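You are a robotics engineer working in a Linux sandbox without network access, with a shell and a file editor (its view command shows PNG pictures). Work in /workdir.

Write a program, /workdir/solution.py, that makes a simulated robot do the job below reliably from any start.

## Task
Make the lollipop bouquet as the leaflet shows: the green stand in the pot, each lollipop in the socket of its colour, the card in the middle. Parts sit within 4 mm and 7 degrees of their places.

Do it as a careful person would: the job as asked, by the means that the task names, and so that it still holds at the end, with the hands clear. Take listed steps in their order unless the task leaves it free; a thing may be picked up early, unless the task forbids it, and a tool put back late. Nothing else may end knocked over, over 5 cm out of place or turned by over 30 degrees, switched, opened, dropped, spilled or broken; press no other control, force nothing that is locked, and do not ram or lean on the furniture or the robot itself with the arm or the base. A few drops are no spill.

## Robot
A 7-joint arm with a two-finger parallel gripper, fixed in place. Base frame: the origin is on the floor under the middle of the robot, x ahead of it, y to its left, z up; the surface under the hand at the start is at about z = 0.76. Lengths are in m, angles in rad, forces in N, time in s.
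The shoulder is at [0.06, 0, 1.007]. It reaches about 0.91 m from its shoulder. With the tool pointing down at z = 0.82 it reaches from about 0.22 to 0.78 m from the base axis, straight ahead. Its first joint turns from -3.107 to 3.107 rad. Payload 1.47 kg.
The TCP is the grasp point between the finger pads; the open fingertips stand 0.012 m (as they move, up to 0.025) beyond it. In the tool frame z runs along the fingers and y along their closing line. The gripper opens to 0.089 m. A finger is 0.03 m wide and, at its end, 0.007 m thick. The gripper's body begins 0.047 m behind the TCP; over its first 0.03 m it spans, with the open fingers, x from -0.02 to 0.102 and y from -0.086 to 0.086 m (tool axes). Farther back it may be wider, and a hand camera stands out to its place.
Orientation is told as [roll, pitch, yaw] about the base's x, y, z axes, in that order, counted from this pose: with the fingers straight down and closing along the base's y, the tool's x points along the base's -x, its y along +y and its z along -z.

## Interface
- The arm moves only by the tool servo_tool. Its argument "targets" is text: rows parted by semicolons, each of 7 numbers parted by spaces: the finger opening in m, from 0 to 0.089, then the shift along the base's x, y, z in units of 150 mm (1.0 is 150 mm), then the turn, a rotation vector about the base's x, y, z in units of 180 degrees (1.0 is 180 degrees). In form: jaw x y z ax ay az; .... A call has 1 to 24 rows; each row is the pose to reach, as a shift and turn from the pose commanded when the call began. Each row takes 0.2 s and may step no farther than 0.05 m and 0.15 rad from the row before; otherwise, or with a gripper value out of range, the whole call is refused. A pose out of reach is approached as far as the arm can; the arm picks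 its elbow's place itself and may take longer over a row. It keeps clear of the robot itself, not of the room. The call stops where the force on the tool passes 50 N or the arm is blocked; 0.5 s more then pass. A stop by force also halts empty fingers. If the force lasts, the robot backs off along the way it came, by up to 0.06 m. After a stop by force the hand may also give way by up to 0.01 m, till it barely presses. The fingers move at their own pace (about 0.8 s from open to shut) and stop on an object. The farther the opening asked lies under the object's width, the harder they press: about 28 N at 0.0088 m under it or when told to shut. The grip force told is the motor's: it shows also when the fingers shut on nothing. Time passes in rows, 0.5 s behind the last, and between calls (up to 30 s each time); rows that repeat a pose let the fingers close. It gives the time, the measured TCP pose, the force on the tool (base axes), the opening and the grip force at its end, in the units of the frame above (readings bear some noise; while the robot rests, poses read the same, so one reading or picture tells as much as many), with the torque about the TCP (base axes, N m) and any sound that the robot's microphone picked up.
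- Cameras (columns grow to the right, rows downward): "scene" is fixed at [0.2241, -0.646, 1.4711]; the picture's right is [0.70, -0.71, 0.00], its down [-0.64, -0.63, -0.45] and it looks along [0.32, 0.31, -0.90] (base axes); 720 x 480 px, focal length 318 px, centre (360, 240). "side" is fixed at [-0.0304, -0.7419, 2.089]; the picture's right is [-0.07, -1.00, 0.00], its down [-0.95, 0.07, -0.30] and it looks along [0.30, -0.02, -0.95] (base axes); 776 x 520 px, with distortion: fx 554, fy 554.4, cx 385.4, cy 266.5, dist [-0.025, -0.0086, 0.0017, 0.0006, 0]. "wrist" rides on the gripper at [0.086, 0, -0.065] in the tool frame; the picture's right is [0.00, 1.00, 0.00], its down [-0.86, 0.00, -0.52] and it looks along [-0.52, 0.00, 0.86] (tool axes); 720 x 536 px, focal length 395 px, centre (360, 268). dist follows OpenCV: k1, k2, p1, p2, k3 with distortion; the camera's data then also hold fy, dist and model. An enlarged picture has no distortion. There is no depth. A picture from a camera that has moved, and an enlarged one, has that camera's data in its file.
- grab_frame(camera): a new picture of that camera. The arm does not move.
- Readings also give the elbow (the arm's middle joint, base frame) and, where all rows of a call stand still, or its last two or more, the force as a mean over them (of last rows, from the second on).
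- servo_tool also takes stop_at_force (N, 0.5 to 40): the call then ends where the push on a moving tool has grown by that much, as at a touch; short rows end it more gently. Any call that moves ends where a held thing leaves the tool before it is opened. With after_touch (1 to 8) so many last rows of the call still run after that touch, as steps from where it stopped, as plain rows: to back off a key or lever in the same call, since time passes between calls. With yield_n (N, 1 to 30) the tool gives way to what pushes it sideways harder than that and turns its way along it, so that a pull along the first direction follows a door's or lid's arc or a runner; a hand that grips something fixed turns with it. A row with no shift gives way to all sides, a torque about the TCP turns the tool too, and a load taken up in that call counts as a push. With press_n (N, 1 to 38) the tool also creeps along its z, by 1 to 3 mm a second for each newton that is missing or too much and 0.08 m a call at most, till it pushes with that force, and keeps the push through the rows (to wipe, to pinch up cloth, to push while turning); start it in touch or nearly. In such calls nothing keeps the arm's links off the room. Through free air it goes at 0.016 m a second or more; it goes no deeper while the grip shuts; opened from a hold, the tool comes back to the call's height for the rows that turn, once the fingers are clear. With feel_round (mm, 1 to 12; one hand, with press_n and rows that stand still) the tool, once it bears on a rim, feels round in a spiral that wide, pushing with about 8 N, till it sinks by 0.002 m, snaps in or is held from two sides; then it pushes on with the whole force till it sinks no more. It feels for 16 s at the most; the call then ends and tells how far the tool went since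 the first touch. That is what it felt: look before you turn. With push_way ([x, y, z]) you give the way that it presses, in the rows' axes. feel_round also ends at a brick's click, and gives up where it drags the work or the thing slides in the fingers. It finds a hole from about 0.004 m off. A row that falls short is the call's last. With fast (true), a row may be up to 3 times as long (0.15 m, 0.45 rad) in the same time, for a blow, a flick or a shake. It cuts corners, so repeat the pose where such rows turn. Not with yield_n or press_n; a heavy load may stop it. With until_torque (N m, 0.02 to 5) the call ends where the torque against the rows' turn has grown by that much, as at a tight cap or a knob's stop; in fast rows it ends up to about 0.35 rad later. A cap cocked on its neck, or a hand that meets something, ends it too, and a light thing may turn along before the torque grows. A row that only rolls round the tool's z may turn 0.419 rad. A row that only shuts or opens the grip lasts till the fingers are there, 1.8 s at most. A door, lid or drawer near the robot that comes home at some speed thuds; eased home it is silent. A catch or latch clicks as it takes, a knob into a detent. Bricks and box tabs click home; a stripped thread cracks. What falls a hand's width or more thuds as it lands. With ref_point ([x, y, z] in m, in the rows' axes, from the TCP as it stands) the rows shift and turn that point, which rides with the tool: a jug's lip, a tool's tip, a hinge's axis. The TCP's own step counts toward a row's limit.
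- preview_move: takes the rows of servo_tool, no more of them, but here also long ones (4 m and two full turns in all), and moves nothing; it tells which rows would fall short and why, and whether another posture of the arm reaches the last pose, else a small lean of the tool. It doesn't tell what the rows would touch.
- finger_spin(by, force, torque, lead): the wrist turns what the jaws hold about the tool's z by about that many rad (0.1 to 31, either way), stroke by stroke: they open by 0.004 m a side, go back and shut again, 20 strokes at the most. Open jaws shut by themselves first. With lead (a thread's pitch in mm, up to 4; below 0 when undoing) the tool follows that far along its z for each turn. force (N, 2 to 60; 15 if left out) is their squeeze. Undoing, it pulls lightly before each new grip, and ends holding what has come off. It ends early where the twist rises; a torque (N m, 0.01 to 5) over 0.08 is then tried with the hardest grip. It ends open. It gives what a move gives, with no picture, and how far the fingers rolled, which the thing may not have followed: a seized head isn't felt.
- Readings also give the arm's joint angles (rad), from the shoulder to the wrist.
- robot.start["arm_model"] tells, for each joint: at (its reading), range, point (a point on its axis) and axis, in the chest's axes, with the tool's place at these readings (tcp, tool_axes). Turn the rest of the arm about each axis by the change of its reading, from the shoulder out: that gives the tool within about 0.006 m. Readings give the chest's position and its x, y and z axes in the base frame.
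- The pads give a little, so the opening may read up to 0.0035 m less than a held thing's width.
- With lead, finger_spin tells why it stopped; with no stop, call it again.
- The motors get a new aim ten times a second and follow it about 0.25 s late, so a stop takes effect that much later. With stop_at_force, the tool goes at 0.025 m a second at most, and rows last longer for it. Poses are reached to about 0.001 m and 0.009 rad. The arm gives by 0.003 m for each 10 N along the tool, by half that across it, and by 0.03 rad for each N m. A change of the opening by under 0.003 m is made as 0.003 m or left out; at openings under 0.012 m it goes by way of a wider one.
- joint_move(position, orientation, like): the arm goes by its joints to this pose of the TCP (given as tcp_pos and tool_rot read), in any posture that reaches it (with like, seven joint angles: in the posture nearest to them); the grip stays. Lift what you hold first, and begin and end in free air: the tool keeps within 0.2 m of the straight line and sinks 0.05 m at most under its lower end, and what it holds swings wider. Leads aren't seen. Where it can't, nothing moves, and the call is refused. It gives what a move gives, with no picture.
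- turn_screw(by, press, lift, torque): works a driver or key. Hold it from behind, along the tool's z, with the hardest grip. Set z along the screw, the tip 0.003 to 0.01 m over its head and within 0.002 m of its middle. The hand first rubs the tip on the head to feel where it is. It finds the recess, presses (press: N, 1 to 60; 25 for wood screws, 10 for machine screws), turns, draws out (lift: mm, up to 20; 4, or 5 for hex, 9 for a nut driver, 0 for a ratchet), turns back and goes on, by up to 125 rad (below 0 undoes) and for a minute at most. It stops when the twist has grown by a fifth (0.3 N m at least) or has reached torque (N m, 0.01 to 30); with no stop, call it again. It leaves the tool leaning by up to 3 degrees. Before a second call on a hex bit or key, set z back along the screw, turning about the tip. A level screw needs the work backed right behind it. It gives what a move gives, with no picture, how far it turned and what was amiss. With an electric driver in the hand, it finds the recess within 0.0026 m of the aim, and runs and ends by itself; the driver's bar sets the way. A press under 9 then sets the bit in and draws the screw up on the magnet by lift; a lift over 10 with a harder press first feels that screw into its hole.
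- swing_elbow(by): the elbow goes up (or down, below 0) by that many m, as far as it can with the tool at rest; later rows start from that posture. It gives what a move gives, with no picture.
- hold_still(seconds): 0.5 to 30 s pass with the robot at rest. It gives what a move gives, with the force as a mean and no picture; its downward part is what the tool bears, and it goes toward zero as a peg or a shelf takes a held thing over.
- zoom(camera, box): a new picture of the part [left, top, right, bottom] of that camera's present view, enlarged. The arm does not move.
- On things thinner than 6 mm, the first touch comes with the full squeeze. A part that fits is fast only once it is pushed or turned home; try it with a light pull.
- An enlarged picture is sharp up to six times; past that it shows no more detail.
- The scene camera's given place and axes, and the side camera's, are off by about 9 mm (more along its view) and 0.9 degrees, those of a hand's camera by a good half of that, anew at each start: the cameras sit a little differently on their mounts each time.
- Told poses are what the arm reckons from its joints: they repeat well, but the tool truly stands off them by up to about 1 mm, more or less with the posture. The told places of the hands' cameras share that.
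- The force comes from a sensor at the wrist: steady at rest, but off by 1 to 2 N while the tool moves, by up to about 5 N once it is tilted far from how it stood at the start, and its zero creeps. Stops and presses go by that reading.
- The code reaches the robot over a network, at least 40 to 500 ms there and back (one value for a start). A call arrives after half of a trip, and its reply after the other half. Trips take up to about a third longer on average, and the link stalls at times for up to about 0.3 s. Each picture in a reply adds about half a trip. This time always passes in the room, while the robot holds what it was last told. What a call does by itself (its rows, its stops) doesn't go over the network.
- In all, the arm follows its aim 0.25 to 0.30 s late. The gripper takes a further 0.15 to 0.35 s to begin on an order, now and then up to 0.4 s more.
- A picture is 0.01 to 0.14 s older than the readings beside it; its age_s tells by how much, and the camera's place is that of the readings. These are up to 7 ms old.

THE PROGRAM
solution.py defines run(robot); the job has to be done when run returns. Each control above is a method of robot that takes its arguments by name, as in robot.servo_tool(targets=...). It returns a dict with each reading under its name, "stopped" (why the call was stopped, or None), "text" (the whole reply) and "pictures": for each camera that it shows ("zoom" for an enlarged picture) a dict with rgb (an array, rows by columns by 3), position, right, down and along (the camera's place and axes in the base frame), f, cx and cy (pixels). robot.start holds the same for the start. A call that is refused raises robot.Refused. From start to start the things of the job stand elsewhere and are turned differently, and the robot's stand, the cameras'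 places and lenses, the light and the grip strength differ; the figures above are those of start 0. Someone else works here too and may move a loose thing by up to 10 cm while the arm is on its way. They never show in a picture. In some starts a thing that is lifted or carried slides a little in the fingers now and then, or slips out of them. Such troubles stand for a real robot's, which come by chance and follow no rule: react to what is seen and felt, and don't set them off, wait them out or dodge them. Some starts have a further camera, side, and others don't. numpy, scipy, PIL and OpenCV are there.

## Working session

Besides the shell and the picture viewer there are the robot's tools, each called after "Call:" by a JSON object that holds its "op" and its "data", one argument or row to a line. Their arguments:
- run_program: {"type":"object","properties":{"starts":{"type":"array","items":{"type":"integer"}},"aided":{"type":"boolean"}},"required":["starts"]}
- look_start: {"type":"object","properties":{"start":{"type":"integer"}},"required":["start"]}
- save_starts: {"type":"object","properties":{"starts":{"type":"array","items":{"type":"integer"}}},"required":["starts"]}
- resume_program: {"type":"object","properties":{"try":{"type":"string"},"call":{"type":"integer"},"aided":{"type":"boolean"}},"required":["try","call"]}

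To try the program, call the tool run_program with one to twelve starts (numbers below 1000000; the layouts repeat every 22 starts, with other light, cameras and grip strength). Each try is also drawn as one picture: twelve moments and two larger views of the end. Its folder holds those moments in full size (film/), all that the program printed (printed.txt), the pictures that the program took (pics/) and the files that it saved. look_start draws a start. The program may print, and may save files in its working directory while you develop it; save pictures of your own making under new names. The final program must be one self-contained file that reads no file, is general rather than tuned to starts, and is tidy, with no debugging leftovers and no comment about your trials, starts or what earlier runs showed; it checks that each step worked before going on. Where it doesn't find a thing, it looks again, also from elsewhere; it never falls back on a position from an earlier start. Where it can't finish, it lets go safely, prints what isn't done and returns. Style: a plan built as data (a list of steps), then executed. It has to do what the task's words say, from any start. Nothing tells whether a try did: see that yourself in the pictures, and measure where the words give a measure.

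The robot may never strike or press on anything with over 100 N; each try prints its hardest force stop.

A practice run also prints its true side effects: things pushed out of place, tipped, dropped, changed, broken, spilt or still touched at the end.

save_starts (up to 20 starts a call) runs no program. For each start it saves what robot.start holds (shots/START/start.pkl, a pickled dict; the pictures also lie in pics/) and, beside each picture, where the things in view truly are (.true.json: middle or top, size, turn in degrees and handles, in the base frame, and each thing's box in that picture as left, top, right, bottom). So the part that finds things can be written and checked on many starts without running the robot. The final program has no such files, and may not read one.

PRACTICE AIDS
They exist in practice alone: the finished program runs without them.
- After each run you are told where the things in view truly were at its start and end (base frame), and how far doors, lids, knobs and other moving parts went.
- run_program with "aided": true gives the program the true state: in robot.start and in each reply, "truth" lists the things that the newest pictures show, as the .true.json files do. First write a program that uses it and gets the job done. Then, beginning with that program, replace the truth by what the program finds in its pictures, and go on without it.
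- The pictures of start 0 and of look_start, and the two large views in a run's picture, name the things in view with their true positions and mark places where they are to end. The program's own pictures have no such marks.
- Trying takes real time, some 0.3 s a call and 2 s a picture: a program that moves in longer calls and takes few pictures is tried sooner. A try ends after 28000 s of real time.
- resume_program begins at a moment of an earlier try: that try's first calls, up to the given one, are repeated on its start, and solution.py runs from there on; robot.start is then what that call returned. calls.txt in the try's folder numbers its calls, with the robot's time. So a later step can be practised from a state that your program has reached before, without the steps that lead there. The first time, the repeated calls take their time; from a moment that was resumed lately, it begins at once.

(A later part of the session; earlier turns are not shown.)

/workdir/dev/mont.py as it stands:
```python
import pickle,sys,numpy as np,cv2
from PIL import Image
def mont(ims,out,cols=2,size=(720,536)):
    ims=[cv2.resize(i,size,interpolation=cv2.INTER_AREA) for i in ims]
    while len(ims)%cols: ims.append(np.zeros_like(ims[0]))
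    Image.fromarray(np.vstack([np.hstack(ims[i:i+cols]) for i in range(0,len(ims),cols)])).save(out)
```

Call:
{"op": "run_program", "data": {
  "starts": [440,441,442,443,444,445,446,447,448,449,450]
}}

```text
start 440: the program ran to its end; ended at 708 s after 402 calls; force stops 0; side effects: pop yellow on the floor; picture: runs/048_start440/film.png
truly, at the start (base frame, m): pink flower pot middle [0.416, -0.587, 0.802], turned -45.0 degrees; green stand middle [0.166, -0.605, 0.801], turned -89.0 degrees; red lollipop middle [0.333, -0.521, 0.778], turned -78.0 degrees; yellow lollipop middle [0.713, -0.273, 0.769], turned 78.0 degrees; blue lollipop middle [0.289, -0.457, 0.775], turned 57.0 degrees; orange lollipop middle [0.535, -0.2, 0.769], turned -118.0 degrees; purple lollipop middle [0.422, -0.38, 0.778], turned 168.0 degrees; round greeting card middle [0.273, -0.741, 0.867], turned -135.0 degrees; grey work board middle [0.4, -0.527, 0.764], turned -135.0 degrees
truly, at the end (base frame, m): pink flower pot middle [0.416, -0.587, 0.802], turned -45.0 degrees; green stand middle [0.416, -0.587, 0.851], turned -135.0 degrees; red lollipop middle [0.386, -0.557, 0.888], turned -53.0 degrees; yellow lollipop middle [-0.038, -0.959, 0.009], turned -7.0 degrees; blue lollipop middle [0.423, -0.629, 0.888], turned 52.0 degrees; orange lollipop middle [0.458, -0.594, 0.888], turned -7.0 degrees; purple lollipop middle [0.435, -0.549, 0.888], turned 70.0 degrees; round greeting card middle [0.273, -0.741, 0.867], turned -135.0 degrees; grey work board middle [0.4, -0.527, 0.764], turned -135.0 degrees; leaflet middle [0.552, -0.757, 0.893], turned -135.0 degrees; lollipop holder middle [0.534, -0.392, 0.784], turned -135.0 degrees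; card holder middle [0.272, -0.739, 0.784], turned -135.0 degrees
truly, parts that move: upper blank right front tab turns from 90 (shut) to 0 (open) degrees: -0 at the start, -0 to -0 on the way, -0 at the end; lower blank right front tab turns from 90 (shut) to 0 (open) degrees: -0 at the start, -0 to -0 on the way, -0 at the end; upper blank front wall turns from 90 (shut) to 0 (open) degrees: 0 at the start, 0 to 0 on the way, 0 at the end; lower blank front wall turns from 90 (shut) to 0 (open) degrees: 0 at the start, 0 to 0 on the way, 0 at the end; upper blank right wall turns from 90 (shut) to 0 (open) degrees: 0 at the start, 0 to 0 on the way, 0 at the end
Trouble with the yellow lollipop in its socket: a move was stopped.
Trouble with the yellow lollipop within reach: no grasp was found.
Trouble while looking around: the yellow lollipop was not found.
Trouble with the yellow lollipop in its socket: the yellow lollipop was not found.
Trouble while looking around: the yellow lollipop was not found.
Trouble with the yellow lollipop in its socket: the yellow lollipop was not found.
Trouble while looking around: the yellow lollipop was not found.
Trouble with the yellow lollipop in its socket: the yellow lollipop was not found.
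Trouble while looking around: the yellow lollipop was not found.
Trouble with the yellow lollipop in its socket: the yellow lollipop was not found.
Trouble while looking around: the yellow lollipop was not found.
Not done: the yellow lollipop in its socket; the card in the middle; the card facing the red lollipop.

start 441: the program ran to its end; ended at 597 s after 332 calls; force stops 0; side effects: none; picture: runs/048_start441/film.png
truly, at the start (base frame, m): pink flower pot middle [0.362, -0.569, 0.802], turned 127.0 degrees; green stand middle [0.141, -0.674, 0.801], turned 106.0 degrees; red lollipop middle [0.522, -0.28, 0.774], turned 148.0 degrees; yellow lollipop middle [0.254, -0.529, 0.777], turned 31.0 degrees; blue lollipop middle [0.427, -0.47, 0.778], turned 41.0 degrees; orange lollipop middle [0.296, -0.468, 0.777], turned -147.0 degrees; purple lollipop middle [0.628, -0.407, 0.774], turned -45.0 degrees; round greeting card middle [0.247, -0.768, 0.867], turned -135.0 degrees; grey work board middle [0.373, -0.554, 0.764], turned -135.0 degrees; card holder middle [0.246, -0.766, 0.784], turned -135.0 degrees; lollipop holder middle [0.508, -0.419, 0.784], turned -135.0 degrees
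truly, at the end (base frame, m): pink flower pot middle [0.362, -0.569, 0.802], turned 127.0 degrees; green stand middle [0.362, -0.568, 0.851], turned -143.0 degrees; red lollipop middle [0.337, -0.534, 0.888], turned 148.0 degrees; yellow lollipop middle [0.321, -0.582, 0.888], turned -2.0 degrees; blue lollipop middle [0.363, -0.611, 0.888], turned 149.0 degrees; orange lollipop middle [0.403, -0.581, 0.888], turned 15.0 degrees; purple lollipop middle [0.387, -0.534, 0.888], turned -69.0 degrees; round greeting card middle [0.362, -0.569, 0.917], turned -143.0 degrees; grey work board middle [0.373, -0.554, 0.764], turned -135.0 degrees; lollipop holder middle [0.508, -0.419, 0.784], turned -135.0 degrees; leaflet middle [0.545, -0.746, 0.893], turned -135.0 degrees; card holder middle [0.247, -0.766, 0.784], turned -135.0 degrees
Trouble with the green stand in the pot: the stand is not where it was.
The bouquet is done.

start 442: the program ran to its end; ended at 564 s after 294 calls; force stops 0; side effects: none; picture: runs/048_start442/film.png
truly, at the start (base frame, m): pink flower pot middle [0.354, -0.529, 0.802], turned -32.0 degrees; green stand middle [0.203, -0.564, 0.801], turned -173.0 degrees; red lollipop middle [0.678, -0.328, 0.769], turned -134.0 degrees; yellow lollipop middle [0.376, -0.373, 0.778], turned -66.0 degrees; blue lollipop middle [0.47, -0.546, 0.778], turned -59.0 degrees; orange lollipop middle [0.643, -0.41, 0.778], turned 103.0 degrees; purple lollipop middle [0.48, -0.318, 0.778], turned -78.0 degrees; round greeting card middle [0.273, -0.741, 0.867], turned -135.0 degrees
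truly, at the end (base frame, m): pink flower pot middle [0.354, -0.529, 0.802], turned -32.0 degrees; green stand middle [0.354, -0.529, 0.851], turned -122.0 degrees; red lollipop middle [0.318, -0.506, 0.888], turned 151.0 degrees; yellow lollipop middle [0.322, -0.557, 0.888], turned 83.0 degrees; blue lollipop middle [0.37, -0.569, 0.888], turned -23.0 degrees; orange lollipop middle [0.397, -0.525, 0.888], turned 24.0 degrees; purple lollipop middle [0.365, -0.487, 0.888], turned -83.0 degrees; round greeting card middle [0.355, -0.529, 0.917], turned -122.0 degrees; grey work board middle [0.4, -0.527, 0.764], turned -135.0 degrees; lollipop holder middle [0.534, -0.392, 0.784], turned -135.0 degrees; card holder middle [0.272, -0.739, 0.784], turned -135.0 degrees
truly, parts that move: upper blank right front tab turns from 90 (shut) to 0 (open) degrees: -0 at the start, -0 to -0 on the way, -0 at the end
The bouquet is done.

start 443: the program ran to its end; ended at 1333 s after 592 calls; force stops 0; side effects: none; picture: runs/048_start443/film.png
truly, at the start (base frame, m): pink flower pot middle [0.383, -0.535, 0.802], turned 58.0 degrees; green stand middle [0.156, -0.663, 0.801], turned -12.0 degrees; red lollipop middle [0.643, -0.424, 0.773], turned -7.0 degrees; yellow lollipop middle [0.63, -0.517, 0.774], turned 138.0 degrees; blue lollipop middle [0.587, -0.509, 0.777], turned 175.0 degrees; orange lollipop middle [0.357, -0.402, 0.777], turned -107.0 degrees; purple lollipop middle [0.465, -0.328, 0.778], turned -42.0 degrees; round greeting card middle [0.237, -0.776, 0.867], turned -135.0 degrees
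truly, at the end (base frame, m): pink flower pot middle [0.383, -0.535, 0.802], turned 58.0 degrees; green stand middle [0.383, -0.536, 0.851], turned -122.0 degrees; red lollipop middle [0.346, -0.513, 0.888], turned -86.0 degrees; yellow lollipop middle [0.35, -0.564, 0.888], turned -159.0 degrees; blue lollipop middle [0.399, -0.576, 0.888], turned 93.0 degrees; orange lollipop middle [0.426, -0.533, 0.888], turned -56.0 degrees; purple lollipop middle [0.393, -0.494, 0.888], turned -83.0 degrees; round greeting card middle [0.382, -0.535, 0.917], turned -121.0 degrees; grey work board middle [0.364, -0.562, 0.764], turned -135.0 degrees; lollipop holder middle [0.499, -0.428, 0.784], turned -135.0 degrees; leaflet middle [0.518, -0.796, 0.893], turned -135.0 degrees
truly, parts that move: upper blank right front tab turns from 90 (shut) to 0 (open) degrees: -0 at the start, -0 to -0 on the way, -0 at the end; lower blank right front tab turns from 90 (shut) to 0 (open) degrees: -0 at the start, -0 to -0 on the way, -0 at the end
Trouble with the yellow lollipop within reach: no grasp was found.
Trouble with the yellow lollipop within reach: no grasp was found.
Trouble with the green stand in the pot: the stand is not where it was.
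Trouble with the yellow lollipop in its socket: no grasp was found.
Trouble with the yellow lollipop in its socket: no grasp was found.
Trouble with the yellow lollipop in its socket: the yellow lollipop left the fingers.
Trouble with the yellow lollipop in its socket: no grasp was found.
The bouquet is done.

start 444: the program ran to its end; ended at 424 s after 241 calls; force stops 0; side effects: none; picture: runs/048_start444/film.png
truly, at the start (base frame, m): pink flower pot middle [0.417, -0.488, 0.802], turned -68.0 degrees; green stand middle [0.245, -0.683, 0.801], turned 101.0 degrees; red lollipop middle [0.691, -0.213, 0.769], turned -173.0 degrees; yellow lollipop middle [0.597, -0.277, 0.777], turned -61.0 degrees; blue lollipop middle [0.382, -0.591, 0.778], turned -126.0 degrees; orange lollipop middle [0.519, -0.288, 0.773], turned -172.0 degrees; purple lollipop middle [0.518, -0.544, 0.778], turned 163.0 degrees; round greeting card middle [0.344, -0.741, 0.867], turned -135.0 degrees
truly, at the end (base frame, m): pink flower pot middle [0.417, -0.488, 0.802], turned -68.0 degrees; green stand middle [0.418, -0.488, 0.851], turned -158.0 degrees; red lollipop middle [0.402, -0.448, 0.888], turned 167.0 degrees; yellow lollipop middle [0.375, -0.492, 0.888], turned 120.0 degrees; blue lollipop middle [0.408, -0.53, 0.888], turned -15.0 degrees; orange lollipop middle [0.455, -0.511, 0.888], turned -38.0 degrees; purple lollipop middle [0.451, -0.46, 0.888], turned -60.0 degrees; round greeting card middle [0.418, -0.489, 0.917], turned -157.0 degrees; grey work board middle [0.47, -0.527, 0.764], turned -135.0 degrees; lollipop holder middle [0.605, -0.392, 0.784], turned -135.0 degrees
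The bouquet is done.

start 445: the program ran to its end; ended at 556 s after 271 calls; force stops 0; side effects: none; picture: runs/048_start445/film.png
truly, at the start (base frame, m): pink flower pot middle [0.254, -0.576, 0.802], turned 73.0 degrees; green stand middle [0.098, -0.707, 0.801], turned 161.0 degrees; red lollipop middle [0.532, -0.408, 0.778], turned -141.0 degrees; yellow lollipop middle [0.424, -0.35, 0.778], turned 111.0 degrees; blue lollipop middle [0.589, -0.496, 0.777], turned 137.0 degrees; orange lollipop middle [0.356, -0.503, 0.778], turned -126.0 degrees; purple lollipop middle [0.541, -0.519, 0.778], turned 153.0 degrees; round greeting card middle [0.196, -0.819, 0.867], turned -135.0 degrees; lollipop holder middle [0.456, -0.47, 0.784], turned -135.0 degrees; grey work board middle [0.322, -0.605, 0.764], turned -135.0 degrees
truly, at the end (base frame, m): pink flower pot middle [0.254, -0.576, 0.802], turned 73.0 degrees; green stand middle [0.254, -0.576, 0.851], turned -107.0 degrees; red lollipop middle [0.213, -0.564, 0.888], turned 102.0 degrees; yellow lollipop middle [0.229, -0.611, 0.888], turned 26.0 degrees; blue lollipop middle [0.28, -0.61, 0.888], turned 72.0 degrees; orange lollipop middle [0.295, -0.562, 0.888], turned 21.0 degrees; purple lollipop middle [0.253, -0.533, 0.888], turned 171.0 degrees; round greeting card middle [0.254, -0.576, 0.917], turned -107.0 degrees; grey work board middle [0.322, -0.605, 0.764], turned -135.0 degrees; lollipop holder middle [0.456, -0.47, 0.784], turned -135.0 degrees
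truly, parts that move: upper blank right front tab turns from 90 (shut) to 0 (open) degrees: -0 at the start, -0 to -0 on the way, -0 at the end; lower blank right front tab turns from 90 (shut) to 0 (open) degrees: -0 at the start, -0 to -0 on the way, -0 at the end
The bouquet is done.

start 446: the program ran to its end; ended at 523 s after 313 calls; force stops 0; side effects: none; picture: runs/048_start446/film.png
truly, at the start (base frame, m): pink flower pot middle [0.425, -0.485, 0.802], turned 132.0 degrees; green stand middle [0.214, -0.607, 0.801], turned -8.0 degrees; red lollipop middle [0.328, -0.382, 0.773], turned 57.0 degrees; yellow lollipop middle [0.75, -0.311, 0.769], turned 39.0 degrees; blue lollipop middle [0.497, -0.317, 0.778], turned 128.0 degrees; orange lollipop middle [0.352, -0.547, 0.778], turned -157.0 degrees; purple lollipop middle [0.296, -0.498, 0.778], turned 4.0 degrees; round greeting card middle [0.291, -0.724, 0.867], turned -133.0 degrees; lollipop holder middle [0.54, -0.366, 0.784], turned -133.0 degrees; grey work board middle [0.41, -0.505, 0.764], turned -133.0 degrees
truly, at the end (base frame, m): pink flower pot middle [0.425, -0.485, 0.802], turned 132.0 degrees; green stand middle [0.426, -0.485, 0.851], turned -138.0 degrees; red lollipop middle [0.397, -0.454, 0.888], turned 172.0 degrees; yellow lollipop middle [0.386, -0.503, 0.888], turned 124.0 degrees; blue lollipop middle [0.429, -0.528, 0.888], turned 169.0 degrees; orange lollipop middle [0.468, -0.494, 0.888], turned 10.0 degrees; purple lollipop middle [0.447, -0.448, 0.888], turned -31.0 degrees; round greeting card middle [0.426, -0.485, 0.917], turned -138.0 degrees; grey work board middle [0.41, -0.505, 0.764], turned -133.0 degrees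; lollipop holder middle [0.54, -0.366, 0.784], turned -133.0 degrees; leaflet middle [0.583, -0.714, 0.893], turned -134.0 degrees
truly, parts that move: upper blank right front tab turns from 90 (shut) to 0 (open) degrees: -0 at the start, -0 to -0 on the way, -0 at the end; lower blank right front tab turns from 90 (shut) to 0 (open) degrees: -0 at the start, -0 to -0 on the way, -0 at the end
The bouquet is done.

start 447: the program ran to its end; ended at 434 s after 239 calls; force stops 0; side effects: none; picture: runs/048_start447/film.png
truly, at the start (base frame, m): pink flower pot middle [0.239, -0.686, 0.802], turned 87.0 degrees; green stand middle [0.112, -0.574, 0.801], turned 11.0 degrees; red lollipop middle [0.264, -0.564, 0.778], turned 116.0 degrees; yellow lollipop middle [0.309, -0.347, 0.773], turned 89.0 degrees; blue lollipop middle [0.538, -0.499, 0.775], turned -129.0 degrees; orange lollipop middle [0.33, -0.456, 0.778], turned -176.0 degrees; purple lollipop middle [0.306, -0.278, 0.764], turned -79.0 degrees; round greeting card middle [0.167, -0.776, 0.867], turned -135.0 degrees; grey work board middle [0.294, -0.562, 0.764], turned -135.0 degrees
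truly, at the end (base frame, m): pink flower pot middle [0.239, -0.686, 0.802], turned 87.0 degrees; green stand middle [0.24, -0.686, 0.851], turned -93.0 degrees; red lollipop middle [0.197, -0.684, 0.888], turned 79.0 degrees; yellow lollipop middle [0.224, -0.727, 0.888], turned 159.0 degrees; blue lollipop middle [0.273, -0.714, 0.888], turned -29.0 degrees; orange lollipop middle [0.276, -0.663, 0.888], turned -106.0 degrees; purple lollipop middle [0.229, -0.645, 0.888], turned -49.0 degrees; round greeting card middle [0.24, -0.687, 0.917], turned -93.0 degrees; card holder middle [0.167, -0.775, 0.784], turned -135.0 degrees; leaflet middle [0.449, -0.788, 0.893], turned -135.0 degrees; grey work board middle [0.294, -0.562, 0.764], turned -135.0 degrees
The bouquet is done.

start 448: the program ran to its end; ended at 680 s after 327 calls; force stops 0; side effects: none; picture: runs/048_start448/film.png
truly, at the start (base frame, m): pink flower pot middle [0.4, -0.503, 0.802], turned -68.0 degrees; green stand middle [0.202, -0.583, 0.801], turned -6.0 degrees; red lollipop middle [0.661, -0.328, 0.774], turned 4.0 degrees; yellow lollipop middle [0.62, -0.273, 0.769], turned -148.0 degrees; blue lollipop middle [0.353, -0.599, 0.778], turned -137.0 degrees; orange lollipop middle [0.325, -0.366, 0.777], turned -111.0 degrees; purple lollipop middle [0.595, -0.413, 0.778], turned -26.0 degrees; round greeting card middle [0.238, -0.706, 0.867], turned -135.0 degrees; lollipop holder middle [0.499, -0.357, 0.784], turned -135.0 degrees
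truly, at the end (base frame, m): pink flower pot middle [0.4, -0.503, 0.802], turned -68.0 degrees; green stand middle [0.401, -0.504, 0.851], turned -158.0 degrees; red lollipop middle [0.385, -0.464, 0.888], turned -10.0 degrees; yellow lollipop middle [0.358, -0.507, 0.888], turned -16.0 degrees; blue lollipop middle [0.39, -0.546, 0.888], turned -10.0 degrees; orange lollipop middle [0.437, -0.526, 0.888], turned 81.0 degrees; purple lollipop middle [0.434, -0.476, 0.888], turned -65.0 degrees; round greeting card middle [0.401, -0.504, 0.917], turned -158.0 degrees; grey work board middle [0.364, -0.491, 0.764], turned -135.0 degrees; lollipop holder middle [0.499, -0.357, 0.784], turned -135.0 degrees; leaflet middle [0.535, -0.694, 0.893], turned -135.0 degrees
truly, parts that move: upper blank right front tab turns from 90 (shut) to 0 (open) degrees: -0 at the start, -0 to -0 on the way, -0 at the end; lower blank right front tab turns from 90 (shut) to 0 (open) degrees: -0 at the start, -0 to -0 on the way, -0 at the end
The bouquet is done.

start 449: the program ran to its end; ended at 719 s after 334 calls; force stops 0; side effects: none; picture: runs/048_start449/film.png
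truly, at the start (base frame, m): pink flower pot middle [0.496, 0.197, 0.802], turned 146.0 degrees; green stand middle [0.656, 0.112, 0.801], turned -33.0 degrees; red lollipop middle [0.395, 0.121, 0.774], turned 70.0 degrees; yellow lollipop middle [0.378, 0.222, 0.789], turned -132.0 degrees; blue lollipop middle [0.526, 0.431, 0.794], turned 15.0 degrees; orange lollipop middle [0.331, 0.237, 0.778], turned 52.0 degrees; purple lollipop middle [0.338, 0.499, 0.769], turned -28.0 degrees; round greeting card middle [0.741, 0.061, 0.867], turned -45.0 degrees; lollipop holder middle [0.392, 0.322, 0.784], turned -45.0 degrees; gift with a red bow middle [0.497, 0.578, 0.859], turned -44.0 degrees
truly, at the end (base frame, m): pink flower pot middle [0.496, 0.197, 0.802], turned 146.0 degrees; green stand middle [0.496, 0.197, 0.851], turned -34.0 degrees; red lollipop middle [0.472, 0.162, 0.888], turned -35.0 degrees; yellow lollipop middle [0.523, 0.164, 0.888], turned -85.0 degrees; blue lollipop middle [0.537, 0.211, 0.888], turned 38.0 degrees; orange lollipop middle [0.494, 0.24, 0.888], turned 11.0 degrees; purple lollipop middle [0.455, 0.209, 0.888], turned 148.0 degrees; round greeting card middle [0.496, 0.197, 0.917], turned -34.0 degrees; grey work board middle [0.527, 0.188, 0.764], turned -45.0 degrees; lollipop holder middle [0.392, 0.322, 0.784], turned -45.0 degrees; leaflet middle [0.753, 0.343, 0.893], turned -45.0 degrees
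truly, parts that move: upper blank right front tab turns from 90 (shut) to 0 (open) degrees: -0 at the start, -0 to -0 on the way, -0 at the end; upper blank right wall turns from 90 (shut) to 0 (open) degrees: 0 at the start, 0 to 0 on the way, 0 at the end; lower blank right front tab turns from 90 (shut) to 0 (open) degrees: -0 at the start, -0 to -0 on the way, -0 at the end
The bouquet is done.

start 450: the program ran to its end; ended at 624 s after 329 calls; force stops 0; side effects: none; picture: runs/048_start450/film.png
truly, at the start (base frame, m): pink flower pot middle [0.34, -0.641, 0.802], turned -35.0 degrees; green stand middle [0.35, -0.442, 0.801], turned -47.0 degrees; red lollipop middle [0.617, -0.421, 0.778], turned 145.0 degrees; yellow lollipop middle [0.31, -0.514, 0.781], turned -7.0 degrees; blue lollipop middle [0.515, -0.283, 0.778], turned -99.0 degrees; orange lollipop middle [0.416, -0.334, 0.775], turned 21.0 degrees; purple lollipop middle [0.435, -0.577, 0.778], turned -140.0 degrees; round greeting card middle [0.273, -0.741, 0.867], turned -135.0 degrees; lollipop holder middle [0.534, -0.392, 0.784], turned -135.0 degrees; grey work board middle [0.4, -0.527, 0.764], turned -135.0 degrees; gift with a red bow middle [0.79, -0.497, 0.859], turned -134.0 degrees
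truly, at the end (base frame, m): pink flower pot middle [0.34, -0.641, 0.802], turned -35.0 degrees; green stand middle [0.341, -0.642, 0.851], turned -125.0 degrees; red lollipop middle [0.305, -0.617, 0.888], turned 62.0 degrees; yellow lollipop middle [0.307, -0.668, 0.888], turned -58.0 degrees; blue lollipop middle [0.355, -0.682, 0.888], turned 47.0 degrees; orange lollipop middle [0.384, -0.641, 0.888], turned -44.0 degrees; purple lollipop middle [0.354, -0.601, 0.888], turned -62.0 degrees; round greeting card middle [0.341, -0.642, 0.917], turned -125.0 degrees; card holder middle [0.272, -0.739, 0.784], turned -135.0 degrees; grey work board middle [0.4, -0.527, 0.764], turned -135.0 degrees; leaflet middle [0.586, -0.727, 0.893], turned -135.0 degrees
Trouble with the green stand in the pot: the stand is not where it was.
The bouquet is done.
```

```bash
cd /workdir; ls runs/048_start440 runs/048_start440/pics | head -100; cat runs/048_start440/printed.txt; wc -l solution.py; cat dev/pv.py
```

```text
runs/048_start440:
calls.txt
film
film.png
pics
printed.txt
solution.py

runs/048_start440/pics:
000_scene.json
000_scene.png
000_side.json
000_side.png
000_wrist.json
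000_wrist.png
002_wrist.json
002_wrist.png
006_wrist.json
006_wrist.png
008_wrist.json
008_wrist.png
011_wrist.json
011_wrist.png
014_wrist.json
014_wrist.png
017_wrist.json
017_wrist.png
024_wrist.json
024_wrist.png
026_wrist.json
026_wrist.png
030_wrist.json
030_wrist.png
034_wrist.json
034_wrist.png
038_wrist.json
038_wrist.png
041_wrist.json
041_wrist.png
045_wrist.json
045_wrist.png
049_wrist.json
049_wrist.png
059_wrist.json
059_wrist.png
061_wrist.json
061_wrist.png
065_wrist.json
065_wrist.png
069_wrist.json
069_wrist.png
075_wrist.json
075_wrist.png
078_wrist.json
078_wrist.png
082_wrist.json
082_wrist.png
085_wrist.json
085_wrist.png
090_wrist.json
090_wrist.png
092_wrist.json
092_wrist.png
096_wrist.json
096_wrist.png
100_wrist.json
100_wrist.png
107_wrist.json
107_wrist.png
109_wrist.json
109_wrist.png
113_wrist.json
113_wrist.png
116_wrist.json
116_wrist.png
121_wrist.json
121_wrist.png
123_wrist.json
123_wrist.png
127_wrist.json
127_wrist.png
130_wrist.json
130_wrist.png
133_wrist.json
133_wrist.png
136_wrist.json
136_wrist.png
139_wrist.json
139_wrist.png
143_wrist.json
143_wrist.png
149_wrist.json
149_wrist.png
152_wrist.json
152_wrist.png
155_wrist.json
155_wrist.png
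158_wrist.json
158_wrist.png
174_wrist.json
Trouble with the yellow lollipop in its socket: a move was stopped.
Trouble with the yellow lollipop within reach: no grasp was found.
Trouble while looking around: the yellow lollipop was not found.
Trouble with the yellow lollipop in its socket: the yellow lollipop was not found.
Trouble while looking around: the yellow lollipop was not found.
Trouble with the yellow lollipop in its socket: the yellow lollipop was not found.
Trouble while looking around: the yellow lollipop was not found.
Trouble with the yellow lollipop in its socket: the yellow lollipop was not found.
Trouble while looking around: the yellow lollipop was not found.
Trouble with the yellow lollipop in its socket: the yellow lollipop was not found.
Trouble while looking around: the yellow lollipop was not found.
Not done: the yellow lollipop in its socket; the card in the middle; the card facing the red lollipop.
2080 solution.py
import sys,glob,json; sys.path.insert(0,'/workdir/dev')
from mont import *
run=sys.argv[1]; ims=[]
calls=[int(l.split()[0]) for l in open(f'/workdir/runs/{run}/calls.txt') if 'grab_frame' in l]
files=sorted(glob.glob(f'/workdir/runs/{run}/pics/*_wrist.png'),key=lambda f:int(f.split('/')[-1].split('_')[0]))[1:]
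for k in sys.argv[2:]:
    f=files[calls.index(int(k))]
    im=np.array(Image.open(f).convert('RGB')); cv2.putText(im,k,(10,30),0,1,(255,255,0),2); ims.append(im)
    print(k,f,json.load(open(f[:-3]+'json'))['position'])
mont(ims,'/workdir/pics/a.png',cols=3,size=(480,357))
```

View /workdir/runs/048_start440/film.png

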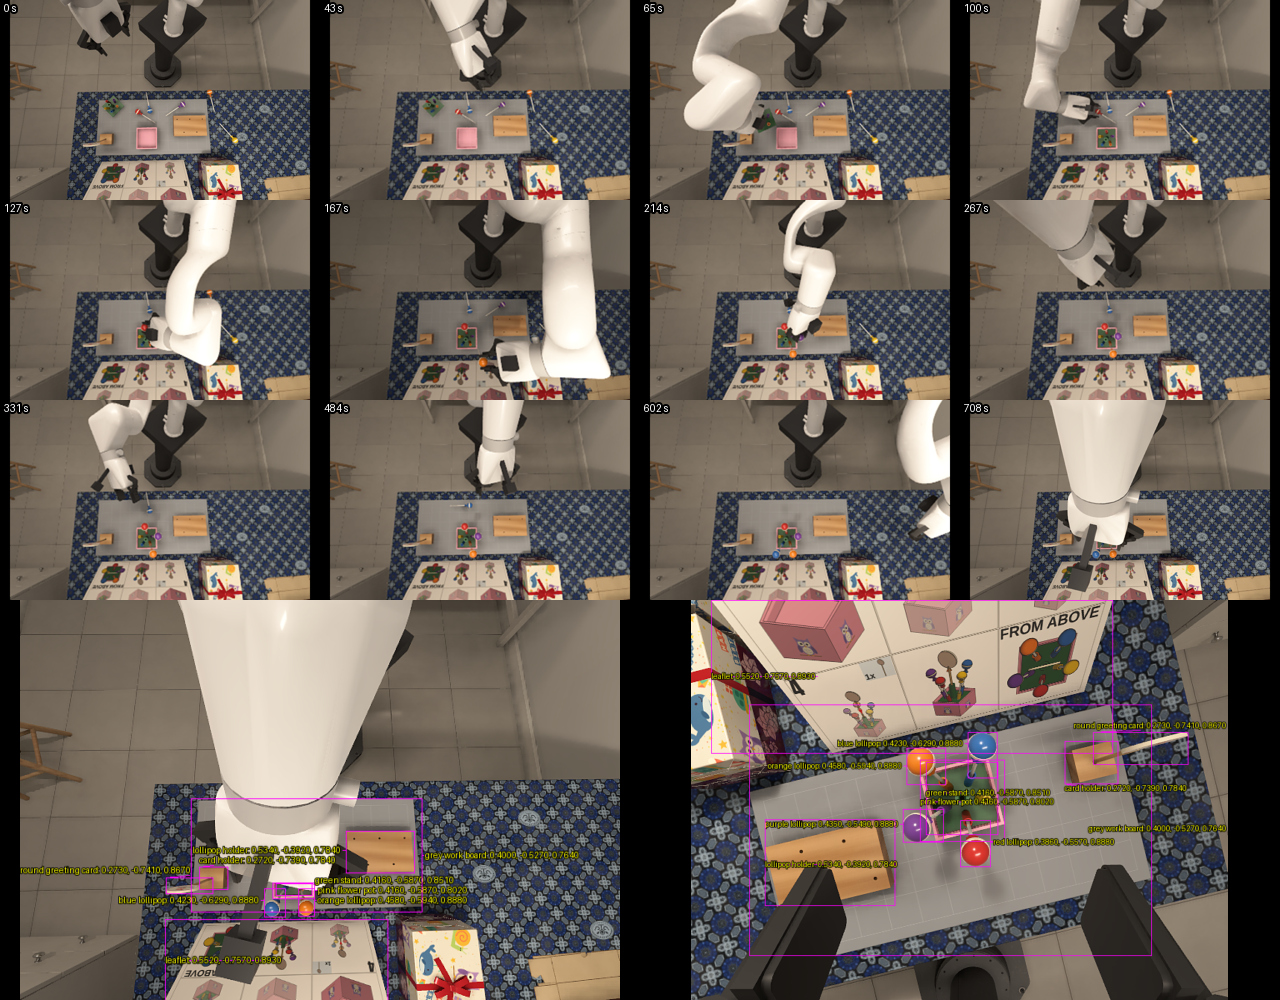

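```bash
cd /workdir; awk '{print substr($0,1,200)}' runs/048_start440/calls.txt | sed -n 135,215p; ls runs/048_start440/film
```

```text
135 259.8 s joint_move
136 261.6 s servo_tool
137 263.1 s servo_tool
138 264.6 s joint_move
139 266.5 s joint_move
140 268.4 s joint_move
141 270.3 s joint_move
142 271.8 s joint_move
143 273.5 s servo_tool
144 273.7 s grab_frame
145 275.4 s joint_move
146 277.2 s joint_move
147 277.4 s grab_frame
148 278.9 s joint_move
149 279.1 s grab_frame
150 280.7 s joint_move
151 280.9 s grab_frame
152 283.2 s joint_move
153 284.7 s joint_move
154 284.9 s grab_frame
155 287.0 s joint_move
156 287.2 s grab_frame
157 294.0 s joint_move
158 296.0 s joint_move
159 297.8 s joint_move
160 298.0 s grab_frame
161 300.0 s joint_move
162 302.3 s joint_move
163 304.2 s joint_move
164 304.4 s grab_frame
165 306.1 s joint_move
166 306.3 s grab_frame
167 308.3 s joint_move
168 308.5 s grab_frame
169 310.2 s joint_move
170 310.4 s grab_frame
171 312.2 s joint_move
172 312.4 s grab_frame
173 314.4 s joint_move
174 314.6 s grab_frame
175 319.1 s joint_move
176 321.2 s joint_move
177 321.4 s grab_frame
178 322.6 s joint_move
179 324.8 s joint_move
180 326.7 s joint_move
181 328.5 s joint_move
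182 330.7 s joint_move
183 331.7 s joint_move
184 331.9 s grab_frame
185 333.9 s joint_move
186 335.6 s joint_move
187 335.7 s grab_frame
188 367.3 s joint_move
189 367.5 s grab_frame
190 369.1 s joint_move
191 371.0 s joint_move
192 371.2 s grab_frame
193 372.5 s joint_move
194 372.7 s grab_frame
195 374.1 s joint_move
196 374.3 s grab_frame
197 376.8 s joint_move
198 378.3 s joint_move
199 378.5 s grab_frame
200 380.6 s joint_move
201 380.8 s grab_frame
202 388.6 s joint_move
203 390.6 s joint_move
204 392.5 s joint_move
205 392.7 s grab_frame
206 394.7 s joint_move
207 397.0 s joint_move
208 398.9 s joint_move
209 399.1 s grab_frame
210 400.9 s joint_move
211 401.1 s grab_frame
212 403.1 s joint_move
213 403.3 s grab_frame
214 405.0 s joint_move
215 405.2 s grab_frame
00_0s.png
01_43s.png
02_65s.png
03_100s.png
04_127s.png
05_167s.png
06_214s.png
07_267s.png
08_331s.png
09_484s.png
10_602s.png
11_708s.png
```

```bash
cd /workdir; cat src/m9b_work.py
```

```text
# ---------------------------------------------------------------- handling the parts

# How far a part may have moved in the fingers, along and about the tool's axes.
SLIDE = np.array([0.002, 0.0005, 0.002, 0.02, 0.06, 0.02])
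PADS = 0.015 * Z


class Hand:
    """Takes parts and puts them into berths."""

    def __init__(self, robot):
        self.arm = Arm(robot)
        self.bench = Bench(self.arm)
        self.poses = self.bench.poses
        self.part = self.grasp = self.held = self.anchor = self.glimpse = None
        self.refuge = []
        self.tried = defaultdict(list)

    def planner(self, name):
        return Planner(self.arm.kinematics, self.poses, name, self.tried[name])

    def travel(self, posture):
        self.refuge = []
        self.arm.travel(posture, solids_of(self.poses, but=[self.part]))

    def withdraw(self):
        """Goes back into free air."""
        while self.refuge:
            self.arm.move(self.refuge.pop(0), step=0.01, stop_at_force=15)

    def gripping(self, hold):
        return 0.4 * hold.width < self.arm.width and abs(self.arm.width - hold.width) < 0.005

    def hold_on(self, name, grasp, held):
        self.part, self.grasp, self.held = name, grasp, held
        self.arm.load = beads_of([solid.at(held) for solid in MODELS[name].bulk], 0.01)
        self.poses[name] = self.arm.pose @ held

    def let_go(self):
        self.poses[self.part] = self.arm.pose @ self.held
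        self.part, self.glimpse, self.arm.load = None, None, NO_LOAD
        self.arm.grip(self.grasp.hold.opening)

    def release(self):
        """Opens the fingers and draws them back."""
        self.let_go()
        self.refuge = [shifted(self.arm.pose, -0.06 * self.arm.pose[:3, 2])]
        self.withdraw()

    def inspect(self):
        """Takes a picture and finds how the part lies in the fingers; the picture before helps if it agrees.

        Depth shows poorly, so each fit starts from the same anchor until the tip's line of sight changes."""
        if not self.gripping(self.grasp.hold):
            raise Lost(f"{title(self.part)} left the fingers")
        view = self.bench.picture()
        others = [solid.at(inverse(view.tool)) for solid in solids_of(self.poses, but=[self.part, *FLOOR])]
        model, glimpse, pads = MODELS[self.part], view.in_hand(), frame(PADS)
        found = track(model, [glimpse], self.anchor, 2.5 * SLIDE, others, pads, held=True)
        if self.glimpse:
            both = track(model, [glimpse, self.glimpse], self.anchor, 2.5 * SLIDE, others, pads, held=True)
            found = both if both.support > 0.88 * found.support else found
        log("  held", self.part, round(found.support, 2), found.marks, "at", (found.pose[:3, 3] * 1e3).round(1), "tip", (put(found.pose, TIPS[self.part]) * 1e3).round(1), "turn", np.degrees(turn_between(self.held[:3, :3], found.pose[:3, :3])).round(1))
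        if found.support < 0.35:
            raise Trouble(f"{title(self.part)} does not show in the fingers")
        if angle(*(put(pose, TIPS[self.part]) - CAMERA_AT for pose in (found.pose, self.anchor))) > 0.015:
            self.anchor = found.pose
        self.glimpse = glimpse
        self.hold_on(self.part, self.grasp, found.pose)
        return view

    def close_in(self, name, grasp):
        """Brings the fingers to their place at the part by sight, and tells how the part lies to the tool."""
        arm, relative = self.arm, inverse(self.poses[name]) @ grasp.tool
        arm.grip(min(arm.jaw, grasp.hold.opening))
        self.travel(grasp.posture)
        arm.grip(grasp.hold.opening)
        self.refuge = [arm.pose]
        views = []
        for _ in range(2):
            views.append(self.bench.picture())
            self.bench.refit(name, views)
            tool = self.poses[name] @ relative
            if norm(tool[:3, 3] - grasp.tool[:3, 3]) > 0.008:
                raise Lost(f"{title(name)} has moved")
            self.refuge = [shifted(tool, grasp.hover)]
            arm.glide(shifted(tool, 0.45 * grasp.hover), step=0.005, stop_at_force=4)
        self.tried[name].append(tool)
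        if arm.move(tool, step=0.003, stop_at_force=4):
            if norm(arm.pose[:3, 3] - tool[:3, 3]) > 0.003:
                raise Trouble("the fingers met something")
            arm.glide(shifted(arm.pose, 0.001 * unit(grasp.hover)))
        self.bench.refit(name, [*views, self.bench.picture()])
        return inverse(relative)

    def seize(self, name, grasp):
        held = self.close_in(name, grasp)
        self.arm.grip(max(grasp.hold.width - 0.012, 0))
        if not self.gripping(grasp.hold):
            self.arm.grip(grasp.hold.opening)
            raise Lost(f"the fingers missed {title(name)}")
        self.anchor = held
        self.hold_on(name, grasp, held)

    def shove(self, name, grasp):
        log("== shove", name, round(grasp.room, 2), (self.poses["board"][:3, :3].T @ grasp.lift * 1e3).round())
        self.close_in(name, grasp)
        self.refuge.insert(0, self.arm.pose)
        self.arm.move(shifted(self.arm.pose, grasp.lift), step=0.003, stop_at_force=6)
        self.withdraw()

    def lift(self):
        start = self.arm.pose
        top = shifted(start, self.grasp.lift)
        if self.arm.move(top, step=0.005, stop_at_force=12) and self.gripping(self.grasp.hold):
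            self.arm.move(start, step=0.005, stop_at_force=6)
            self.let_go()
            raise Trouble("the part does not come up")
        self.refuge = []
        self.inspect()

    def tool_for(self, berth, seat, height=0.0):
        """The tool's pose that holds the part this far over a seat."""
        return self.poses[berth.host] @ shifted(seat, -height * berth.way) @ inverse(self.held)

    def aim(self, berth, seat):
        """Brings the part just over the berth's mouth by sight; False if the way needs planning anew."""
        planned = self.tool_for(berth, seat, berth.depth + 0.005)
        for _ in range(5):
            view = self.inspect()
            seen = not berth.depth or self.bench.refit(berth.host, [view])
            tool = self.tool_for(berth, seat, berth.depth + (0.005 if seen else 0.015))
            if norm(tool[:3, 3] - planned[:3, 3]) > 0.018:
                return False
            change = norm(tool[:3, 3] - self.arm.pose[:3, 3])
            self.refuge = [self.tool_for(berth, seat, berth.depth + 0.035)]
            self.arm.glide(tool, step=0.005, stop_at_force=5)
            if change < 0.002 or not berth.depth:
                break
        return True

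    def mend_hold(self, berth, seat):
        """Finds how the part has swung in the fingers from where its tip bears on the mouth; False if it does not.

        The camera tells the tip's line of sight, and the touch tells how far along that line it is."""
        host, tip = inverse(self.arm.pose) @ self.poses[berth.host], put(self.held, TIPS[self.part])
        way, sight = host[:3, :3] @ berth.way, unit(tip - CAMERA_AT)
        height = (put(host @ seat, TIPS[self.part]) - tip) @ way - berth.depth
        if abs(height) > 0.007:
            return False
        felt = tip + height * sight / max(sight @ way, 0.35)
        swung = frame(PADS, spin(np.cross(unit(tip - PADS), unit(felt - PADS)))) @ shifted(self.held, -PADS)
        log("mend", round(height * 1e3, 1), ((felt - tip) * 1e3).round(1))
        self.anchor = shifted(swung, felt - put(swung, TIPS[self.part]))
        self.hold_on(self.part, self.grasp, self.anchor)
        return True

    def push(self, berth, seat):
        """Lowers the part until it bears, and tells whether it is then in its seat."""
        for _ in range(3):
            self.arm.move(self.tool_for(berth, seat, -0.002), step=0.002, stop_at_force=6)
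            log("push", self.part, "short", round((self.tool_for(berth, seat)[:3, 3] - self.arm.pose[:3, 3]) @ self.poses[berth.host][:3, :3] @ berth.way * 1e3, 1))
            if not berth.depth:
                self.hold_on(self.part, self.grasp, self.held)
                return self.bench.sits(self.part, berth, 0.012, 20)
            self.glimpse = None
            self.bench.refit(berth.host, [self.inspect()])
            log_seat(self.bench, self.part, berth)
            if self.bench.sits(self.part, berth, 0.0045, 6):
                return True
            if not self.mend_hold(berth, seat):
                break
            self.arm.glide(self.tool_for(berth, seat, berth.depth + 0.004), step=0.002, stop_at_force=5)
        return False

    def bring(self, berth):
        """Puts the held part into the berth."""
        name = self.part
        for _ in range(5):
            self.withdraw()
            self.hold_on(name, self.grasp, self.held)
            delivery = self.planner(name).delivery([self.grasp._replace(tool=self.arm.pose)], berth)
            if not delivery:
                raise Trouble(f"{title(name)} cannot be brought to its place as it is held")
            try:
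                self.travel(delivery.posture)
                if self.aim(berth, delivery.seat) and self.push(berth, delivery.seat):
                    return self.release()
            except NoWay:
                continue
            except Lost:
                if not self.gripping(self.grasp.hold):
                    raise
                self.look_around()
        raise Trouble(f"{title(name)} does not go in")

    def carry(self, name, delivery, berth):
        log("== carry", name, berth.host, delivery.grasp.hold[0], delivery.grasp.hold.opening, round(delivery.grasp.room, 2), round(delivery.merit, 2))
        disturbed = self.bench.touching(name)
        self.seize(name, delivery.grasp)
        self.lift()
        self.bring(berth)
        if (name, berth.host) != ("card", "stand"):
            self.bench.confirm(name)
        self.bench.survey(disturbed)

    def look_around(self):
        """Finds all things anew but the one in the hand."""
        self.withdraw()
        self.poses.pop(self.part, None)
        self.bench.survey([name for name in THINGS if name != self.part])

    def put_down(self):
        """Puts the held part aside: at rest if it can, else as it is held, else right below."""
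        self.hold_on(self.part, self.grasp, self.held)
        planner = self.planner(self.part)
        as_held = self.poses["board"][:3, :3].T @ planner.pose[:3, :3]
        for berth in (planner.parking(), planner.clearing(as_held)):
            try:
                return self.bring(berth)
            except Trouble:
                log(traceback.format_exc())
                if not self.gripping(self.grasp.hold):
                    return self.let_go()
        top = self.arm.pose
        self.arm.move(shifted(top, (BOARD_TOP - top[2, 3]) * Z), step=0.005, stop_at_force=4)
        self.let_go()
        self.refuge = [top]

    def recover(self, name):
        """After a trouble with a part: gets the hand empty and clear, and finds the things anew."""
        self.withdraw()
        if self.part:
            self.arm.follow([self.arm.pose])
            if self.gripping(self.grasp.hold):
                self.put_down()
            else:
                self.let_go()
        try:
            self.look_around()
            self.bench.examine([name], put(self.poses[name], TIPS[name] / 2))
        except Trouble as trouble:
            print(f"Trouble while looking around: {trouble}.")
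            log(traceback.format_exc())


# ---------------------------------------------------------------- the steps
# A step's action is tried until its check holds. It is told how often it was tried before, and dares more each time.

def lay_aside(hand, name, least=0.0, tight=False):
    """Lays a part down where it is easy to take; False if there is no grasp on it with the least room."""
    planner = hand.planner(name)
    berth = planner.parking()
    delivery = planner.choose(berth, tight)
    if not delivery or delivery.grasp.room < least:
        return False
    hand.carry(name, delivery, berth)
    return True


def make_room(hand, name):
    """Lays aside a loose lollipop near the part, if it can; the nearest of those that lie on top goes first."""
    near = hand.bench.touching(name, 0.045)
    return any(lay_aside(hand, colour) for colour in sorted(near, key=lambda c: len(hand.planner(c).pinned_by())))


def free_lollipop(hand, colour, tries):
    """Gets a lollipop out of a tight spot: by a safe grasp, by clearing round it, by a shove or by a narrow grasp."""
    if hand.planner(colour).pinned_by() and make_room(hand, colour):
        return
    if lay_aside(hand, colour, least=0.2 - 0.05 * tries, tight=True) or make_room(hand, colour):
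        return
    shove = next(hand.planner(colour).grasps(SHOVE), None)
    if shove:
        hand.shove(colour, shove)
        hand.look_around()
    elif not lay_aside(hand, colour, tight=True):
        raise Trouble("no grasp was found")


def place_stand(hand, name, tries):
    planner, berth = hand.planner(name), BERTHS[name]
    if planner.pinned_by() and tries < 3 and make_room(hand, name):
        return
    toward_back = (hand.poses["pot"] @ berth.seats)[:, :3, 1] @ hand.poses["board"][:3, 1]
    for seats in (berth.seats[[toward_back.argmax()]], berth.seats):
        choice = berth._replace(seats=seats)
        delivery = planner.choose(choice)
        if delivery:
            return hand.carry(name, delivery, choice)
        if tries < 2 and make_room(hand, name):
            return
    if not lay_aside(hand, name, tight=True):
        raise Trouble("no grasp was found")


def place_lollipop(hand, colour, tries):
    planner, berth = hand.planner(colour), BERTHS[colour]
    if planner.pinned_by() and tries < 4:
        return
    delivery = planner.choose(berth)
    log("plan", colour, tries, delivery and round(delivery.merit, 2))
    if delivery and delivery.merit > 2.2 - 1.2 * tries:
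        hand.carry(colour, delivery, berth)
    elif tries:
        free_lollipop(hand, colour, tries - 1)


def insert_card(hand, name, _tries):
    for entry in CARD_ENTRIES:
        delivery = hand.planner(name).choose(entry)
        if delivery:
            hand.carry(name, delivery, entry)
            # The card sinks onto the fingers, which turn it into their line as they draw back.
            x, y, _ = hand.arm.pose[:3, 1] @ hand.poses[name][:3, :3]
            turn = np.clip(np.arctan2(y * np.sign(x), abs(x)), -0.55, 0.55)
            hand.poses[name] = hand.poses[name] @ upright((POST_DEPTH - entry.depth) * Z, turn)
            return hand.bench.review()
    if not lay_aside(hand, name, tight=True):
        raise Trouble("no grasp was found")


def turn_card(hand, name, _tries):
    """Turns the card toward its place by a stroke that the arm can make: in the fingers, or else by a push."""
    berth, planner = BERTHS[name], hand.planner(name)
    turn = turn_between(planner.pose[:3, :3], (hand.poses["stand"] @ berth.seats[0])[:3, :3]) @ Z
    for stroke in (3.2, 1.2, 0.6, 0.3):
        seat = upright((0, 0, 0), np.clip(turn, -stroke, stroke) - turn) @ berth.seats[0]
        goal = hand.poses["stand"] @ seat
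        if grasp := planner.turning_grasp(goal):
            log("== turn", np.degrees(turn).round(1), stroke, grasp.hold.solid, round(grasp.merit, 2))
            hand.seize(name, grasp)
            goal[:2, 3] = hand.poses[name][:2, 3]
            hand.arm.move(goal @ inverse(hand.held), step=0.002, stop_at_force=6)
            hand.release()
            return hand.bench.review()
        if stroke < 0.7 and (push := planner.turning_push(goal)):
            log("== turn", np.degrees(turn).round(1), stroke, "push", round(push.merit, 2))
            hand.shove(name, push)
            return hand.bench.review()
    raise Trouble("no grasp was found")


# Stages follow the leaflet's order; within a stage the order is free. Stage 0 only prepares, and may be given up.
Step = namedtuple("Step", "stage words part action check")
PLAN = [
    *(Step(0, f"{title(colour)} within reach", colour, free_lollipop, Bench.within_reach) for colour in COLOURS),
    Step(1, "the green stand in the pot", "stand", place_stand, Bench.seated),
    *(Step(2, f"{title(colour)} in its socket", colour, place_lollipop, Bench.seated) for colour in COLOURS),
    Step(3, "the card in the middle", "card", insert_card, Bench.in_post),
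    Step(4, "the card facing the red lollipop", "card", turn_card, Bench.seated),
]
MOST_TRIES, MOST_PREPARING, MOST_TROUBLES = 12, 4, 20


def open_steps(plan, bench):
    return [step for step in plan if not step.check(bench, step.part)]


def execute(plan, hand):
    tries, troubles = dict.fromkeys(plan, 0), 0
    while steps := open_steps([step for step in plan if step.stage or tries[step] < MOST_PREPARING], hand.bench):
        step = min(steps, key=lambda step: (step.stage, tries[step]))
        if tries[step] >= MOST_TRIES or troubles >= MOST_TROUBLES:
            return
        try:
            step.action(hand, step.part, tries[step])
        except Trouble as trouble:
            print(f"Trouble with {step.words}: {trouble}.")
            log(traceback.format_exc())
            troubles += 1
            hand.recover(step.part)
        tries[step] += 1 if step.part in hand.poses else 3
        log_seat(hand.bench, step.part, BERTHS[step.part])


def run(robot):
    hand = Hand(robot)
    try:
        hand.bench.discover()
        execute(PLAN, hand)
        hand.arm.face(hand.poses["pot"][:3, 3], 0.48, Z, solids_of(hand.poses))
    except Trouble as trouble:
        print(f"Stopped: {trouble}.")
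    left = open_steps([step for step in PLAN if step.stage], hand.bench)
    print("Not done: " + "; ".join(step.words for step in left) + "." if left else "The bouquet is done.")
```

```bash
cd /workdir; sed -n 112,150p runs/048_start440/calls.txt | tr '\n' ';'; echo; python3 dev/pv.py 048_start440 $(awk '$4=="grab_frame" && $1>108 && $1<190 {print $1}' runs/048_start440/calls.txt | head -12)
```

```text
112 220.7 s servo_tool;113 220.9 s grab_frame;114 222.5 s servo_tool;115 225.8 s servo_tool;116 226.0 s grab_frame;117 229.4 s joint_move;118 231.2 s joint_move;119 233.2 s joint_move;120 235.2 s joint_move;121 236.4 s joint_move;122 236.6 s grab_frame;123 239.4 s servo_tool;124 239.6 s grab_frame;125 241.0 s servo_tool;126 244.5 s servo_tool;127 244.7 s grab_frame;128 246.4 s servo_tool;129 250.5 s servo_tool;130 250.7 s grab_frame;131 252.5 s joint_move;132 253.9 s joint_move;133 255.4 s joint_move;134 257.8 s joint_move;135 259.8 s joint_move;136 261.6 s servo_tool;137 263.1 s servo_tool;138 264.6 s joint_move;139 266.5 s joint_move;140 268.4 s joint_move;141 270.3 s joint_move;142 271.8 s joint_move;143 273.5 s servo_tool;144 273.7 s grab_frame;145 275.4 s joint_move;146 277.2 s joint_move;147 277.4 s grab_frame;148 278.9 s joint_move;149 279.1 s grab_frame;150 280.7 s joint_move;
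110 /workdir/runs/048_start440/pics/136_wrist.png [0.3394, -0.4789, 0.9937]
113 /workdir/runs/048_start440/pics/139_wrist.png [0.3342, -0.4883, 0.9578]
116 /workdir/runs/048_start440/pics/143_wrist.png [0.3153, -0.4555, 1.0027]
122 /workdir/runs/048_start440/pics/149_wrist.png [0.764, -0.2798, 0.9786]
124 /workdir/runs/048_start440/pics/152_wrist.png [0.7637, -0.2813, 0.9343]
127 /workdir/runs/048_start440/pics/155_wrist.png [0.7652, -0.2805, 0.8972]
130 /workdir/runs/048_start440/pics/158_wrist.png [0.7652, -0.2802, 0.9778]
144 /workdir/runs/048_start440/pics/174_wrist.png [0.5567, -0.1726, 1.1486]
147 /workdir/runs/048_start440/pics/177_wrist.png [0.6838, -0.3845, 1.1488]
149 /workdir/runs/048_start440/pics/179_wrist.png [0.5066, -0.5625, 1.1483]
151 /workdir/runs/048_start440/pics/182_wrist.png [0.3084, -0.7181, 1.148]
154 /workdir/runs/048_start440/pics/185_wrist.png [0.1468, -0.527, 1.1493]
```

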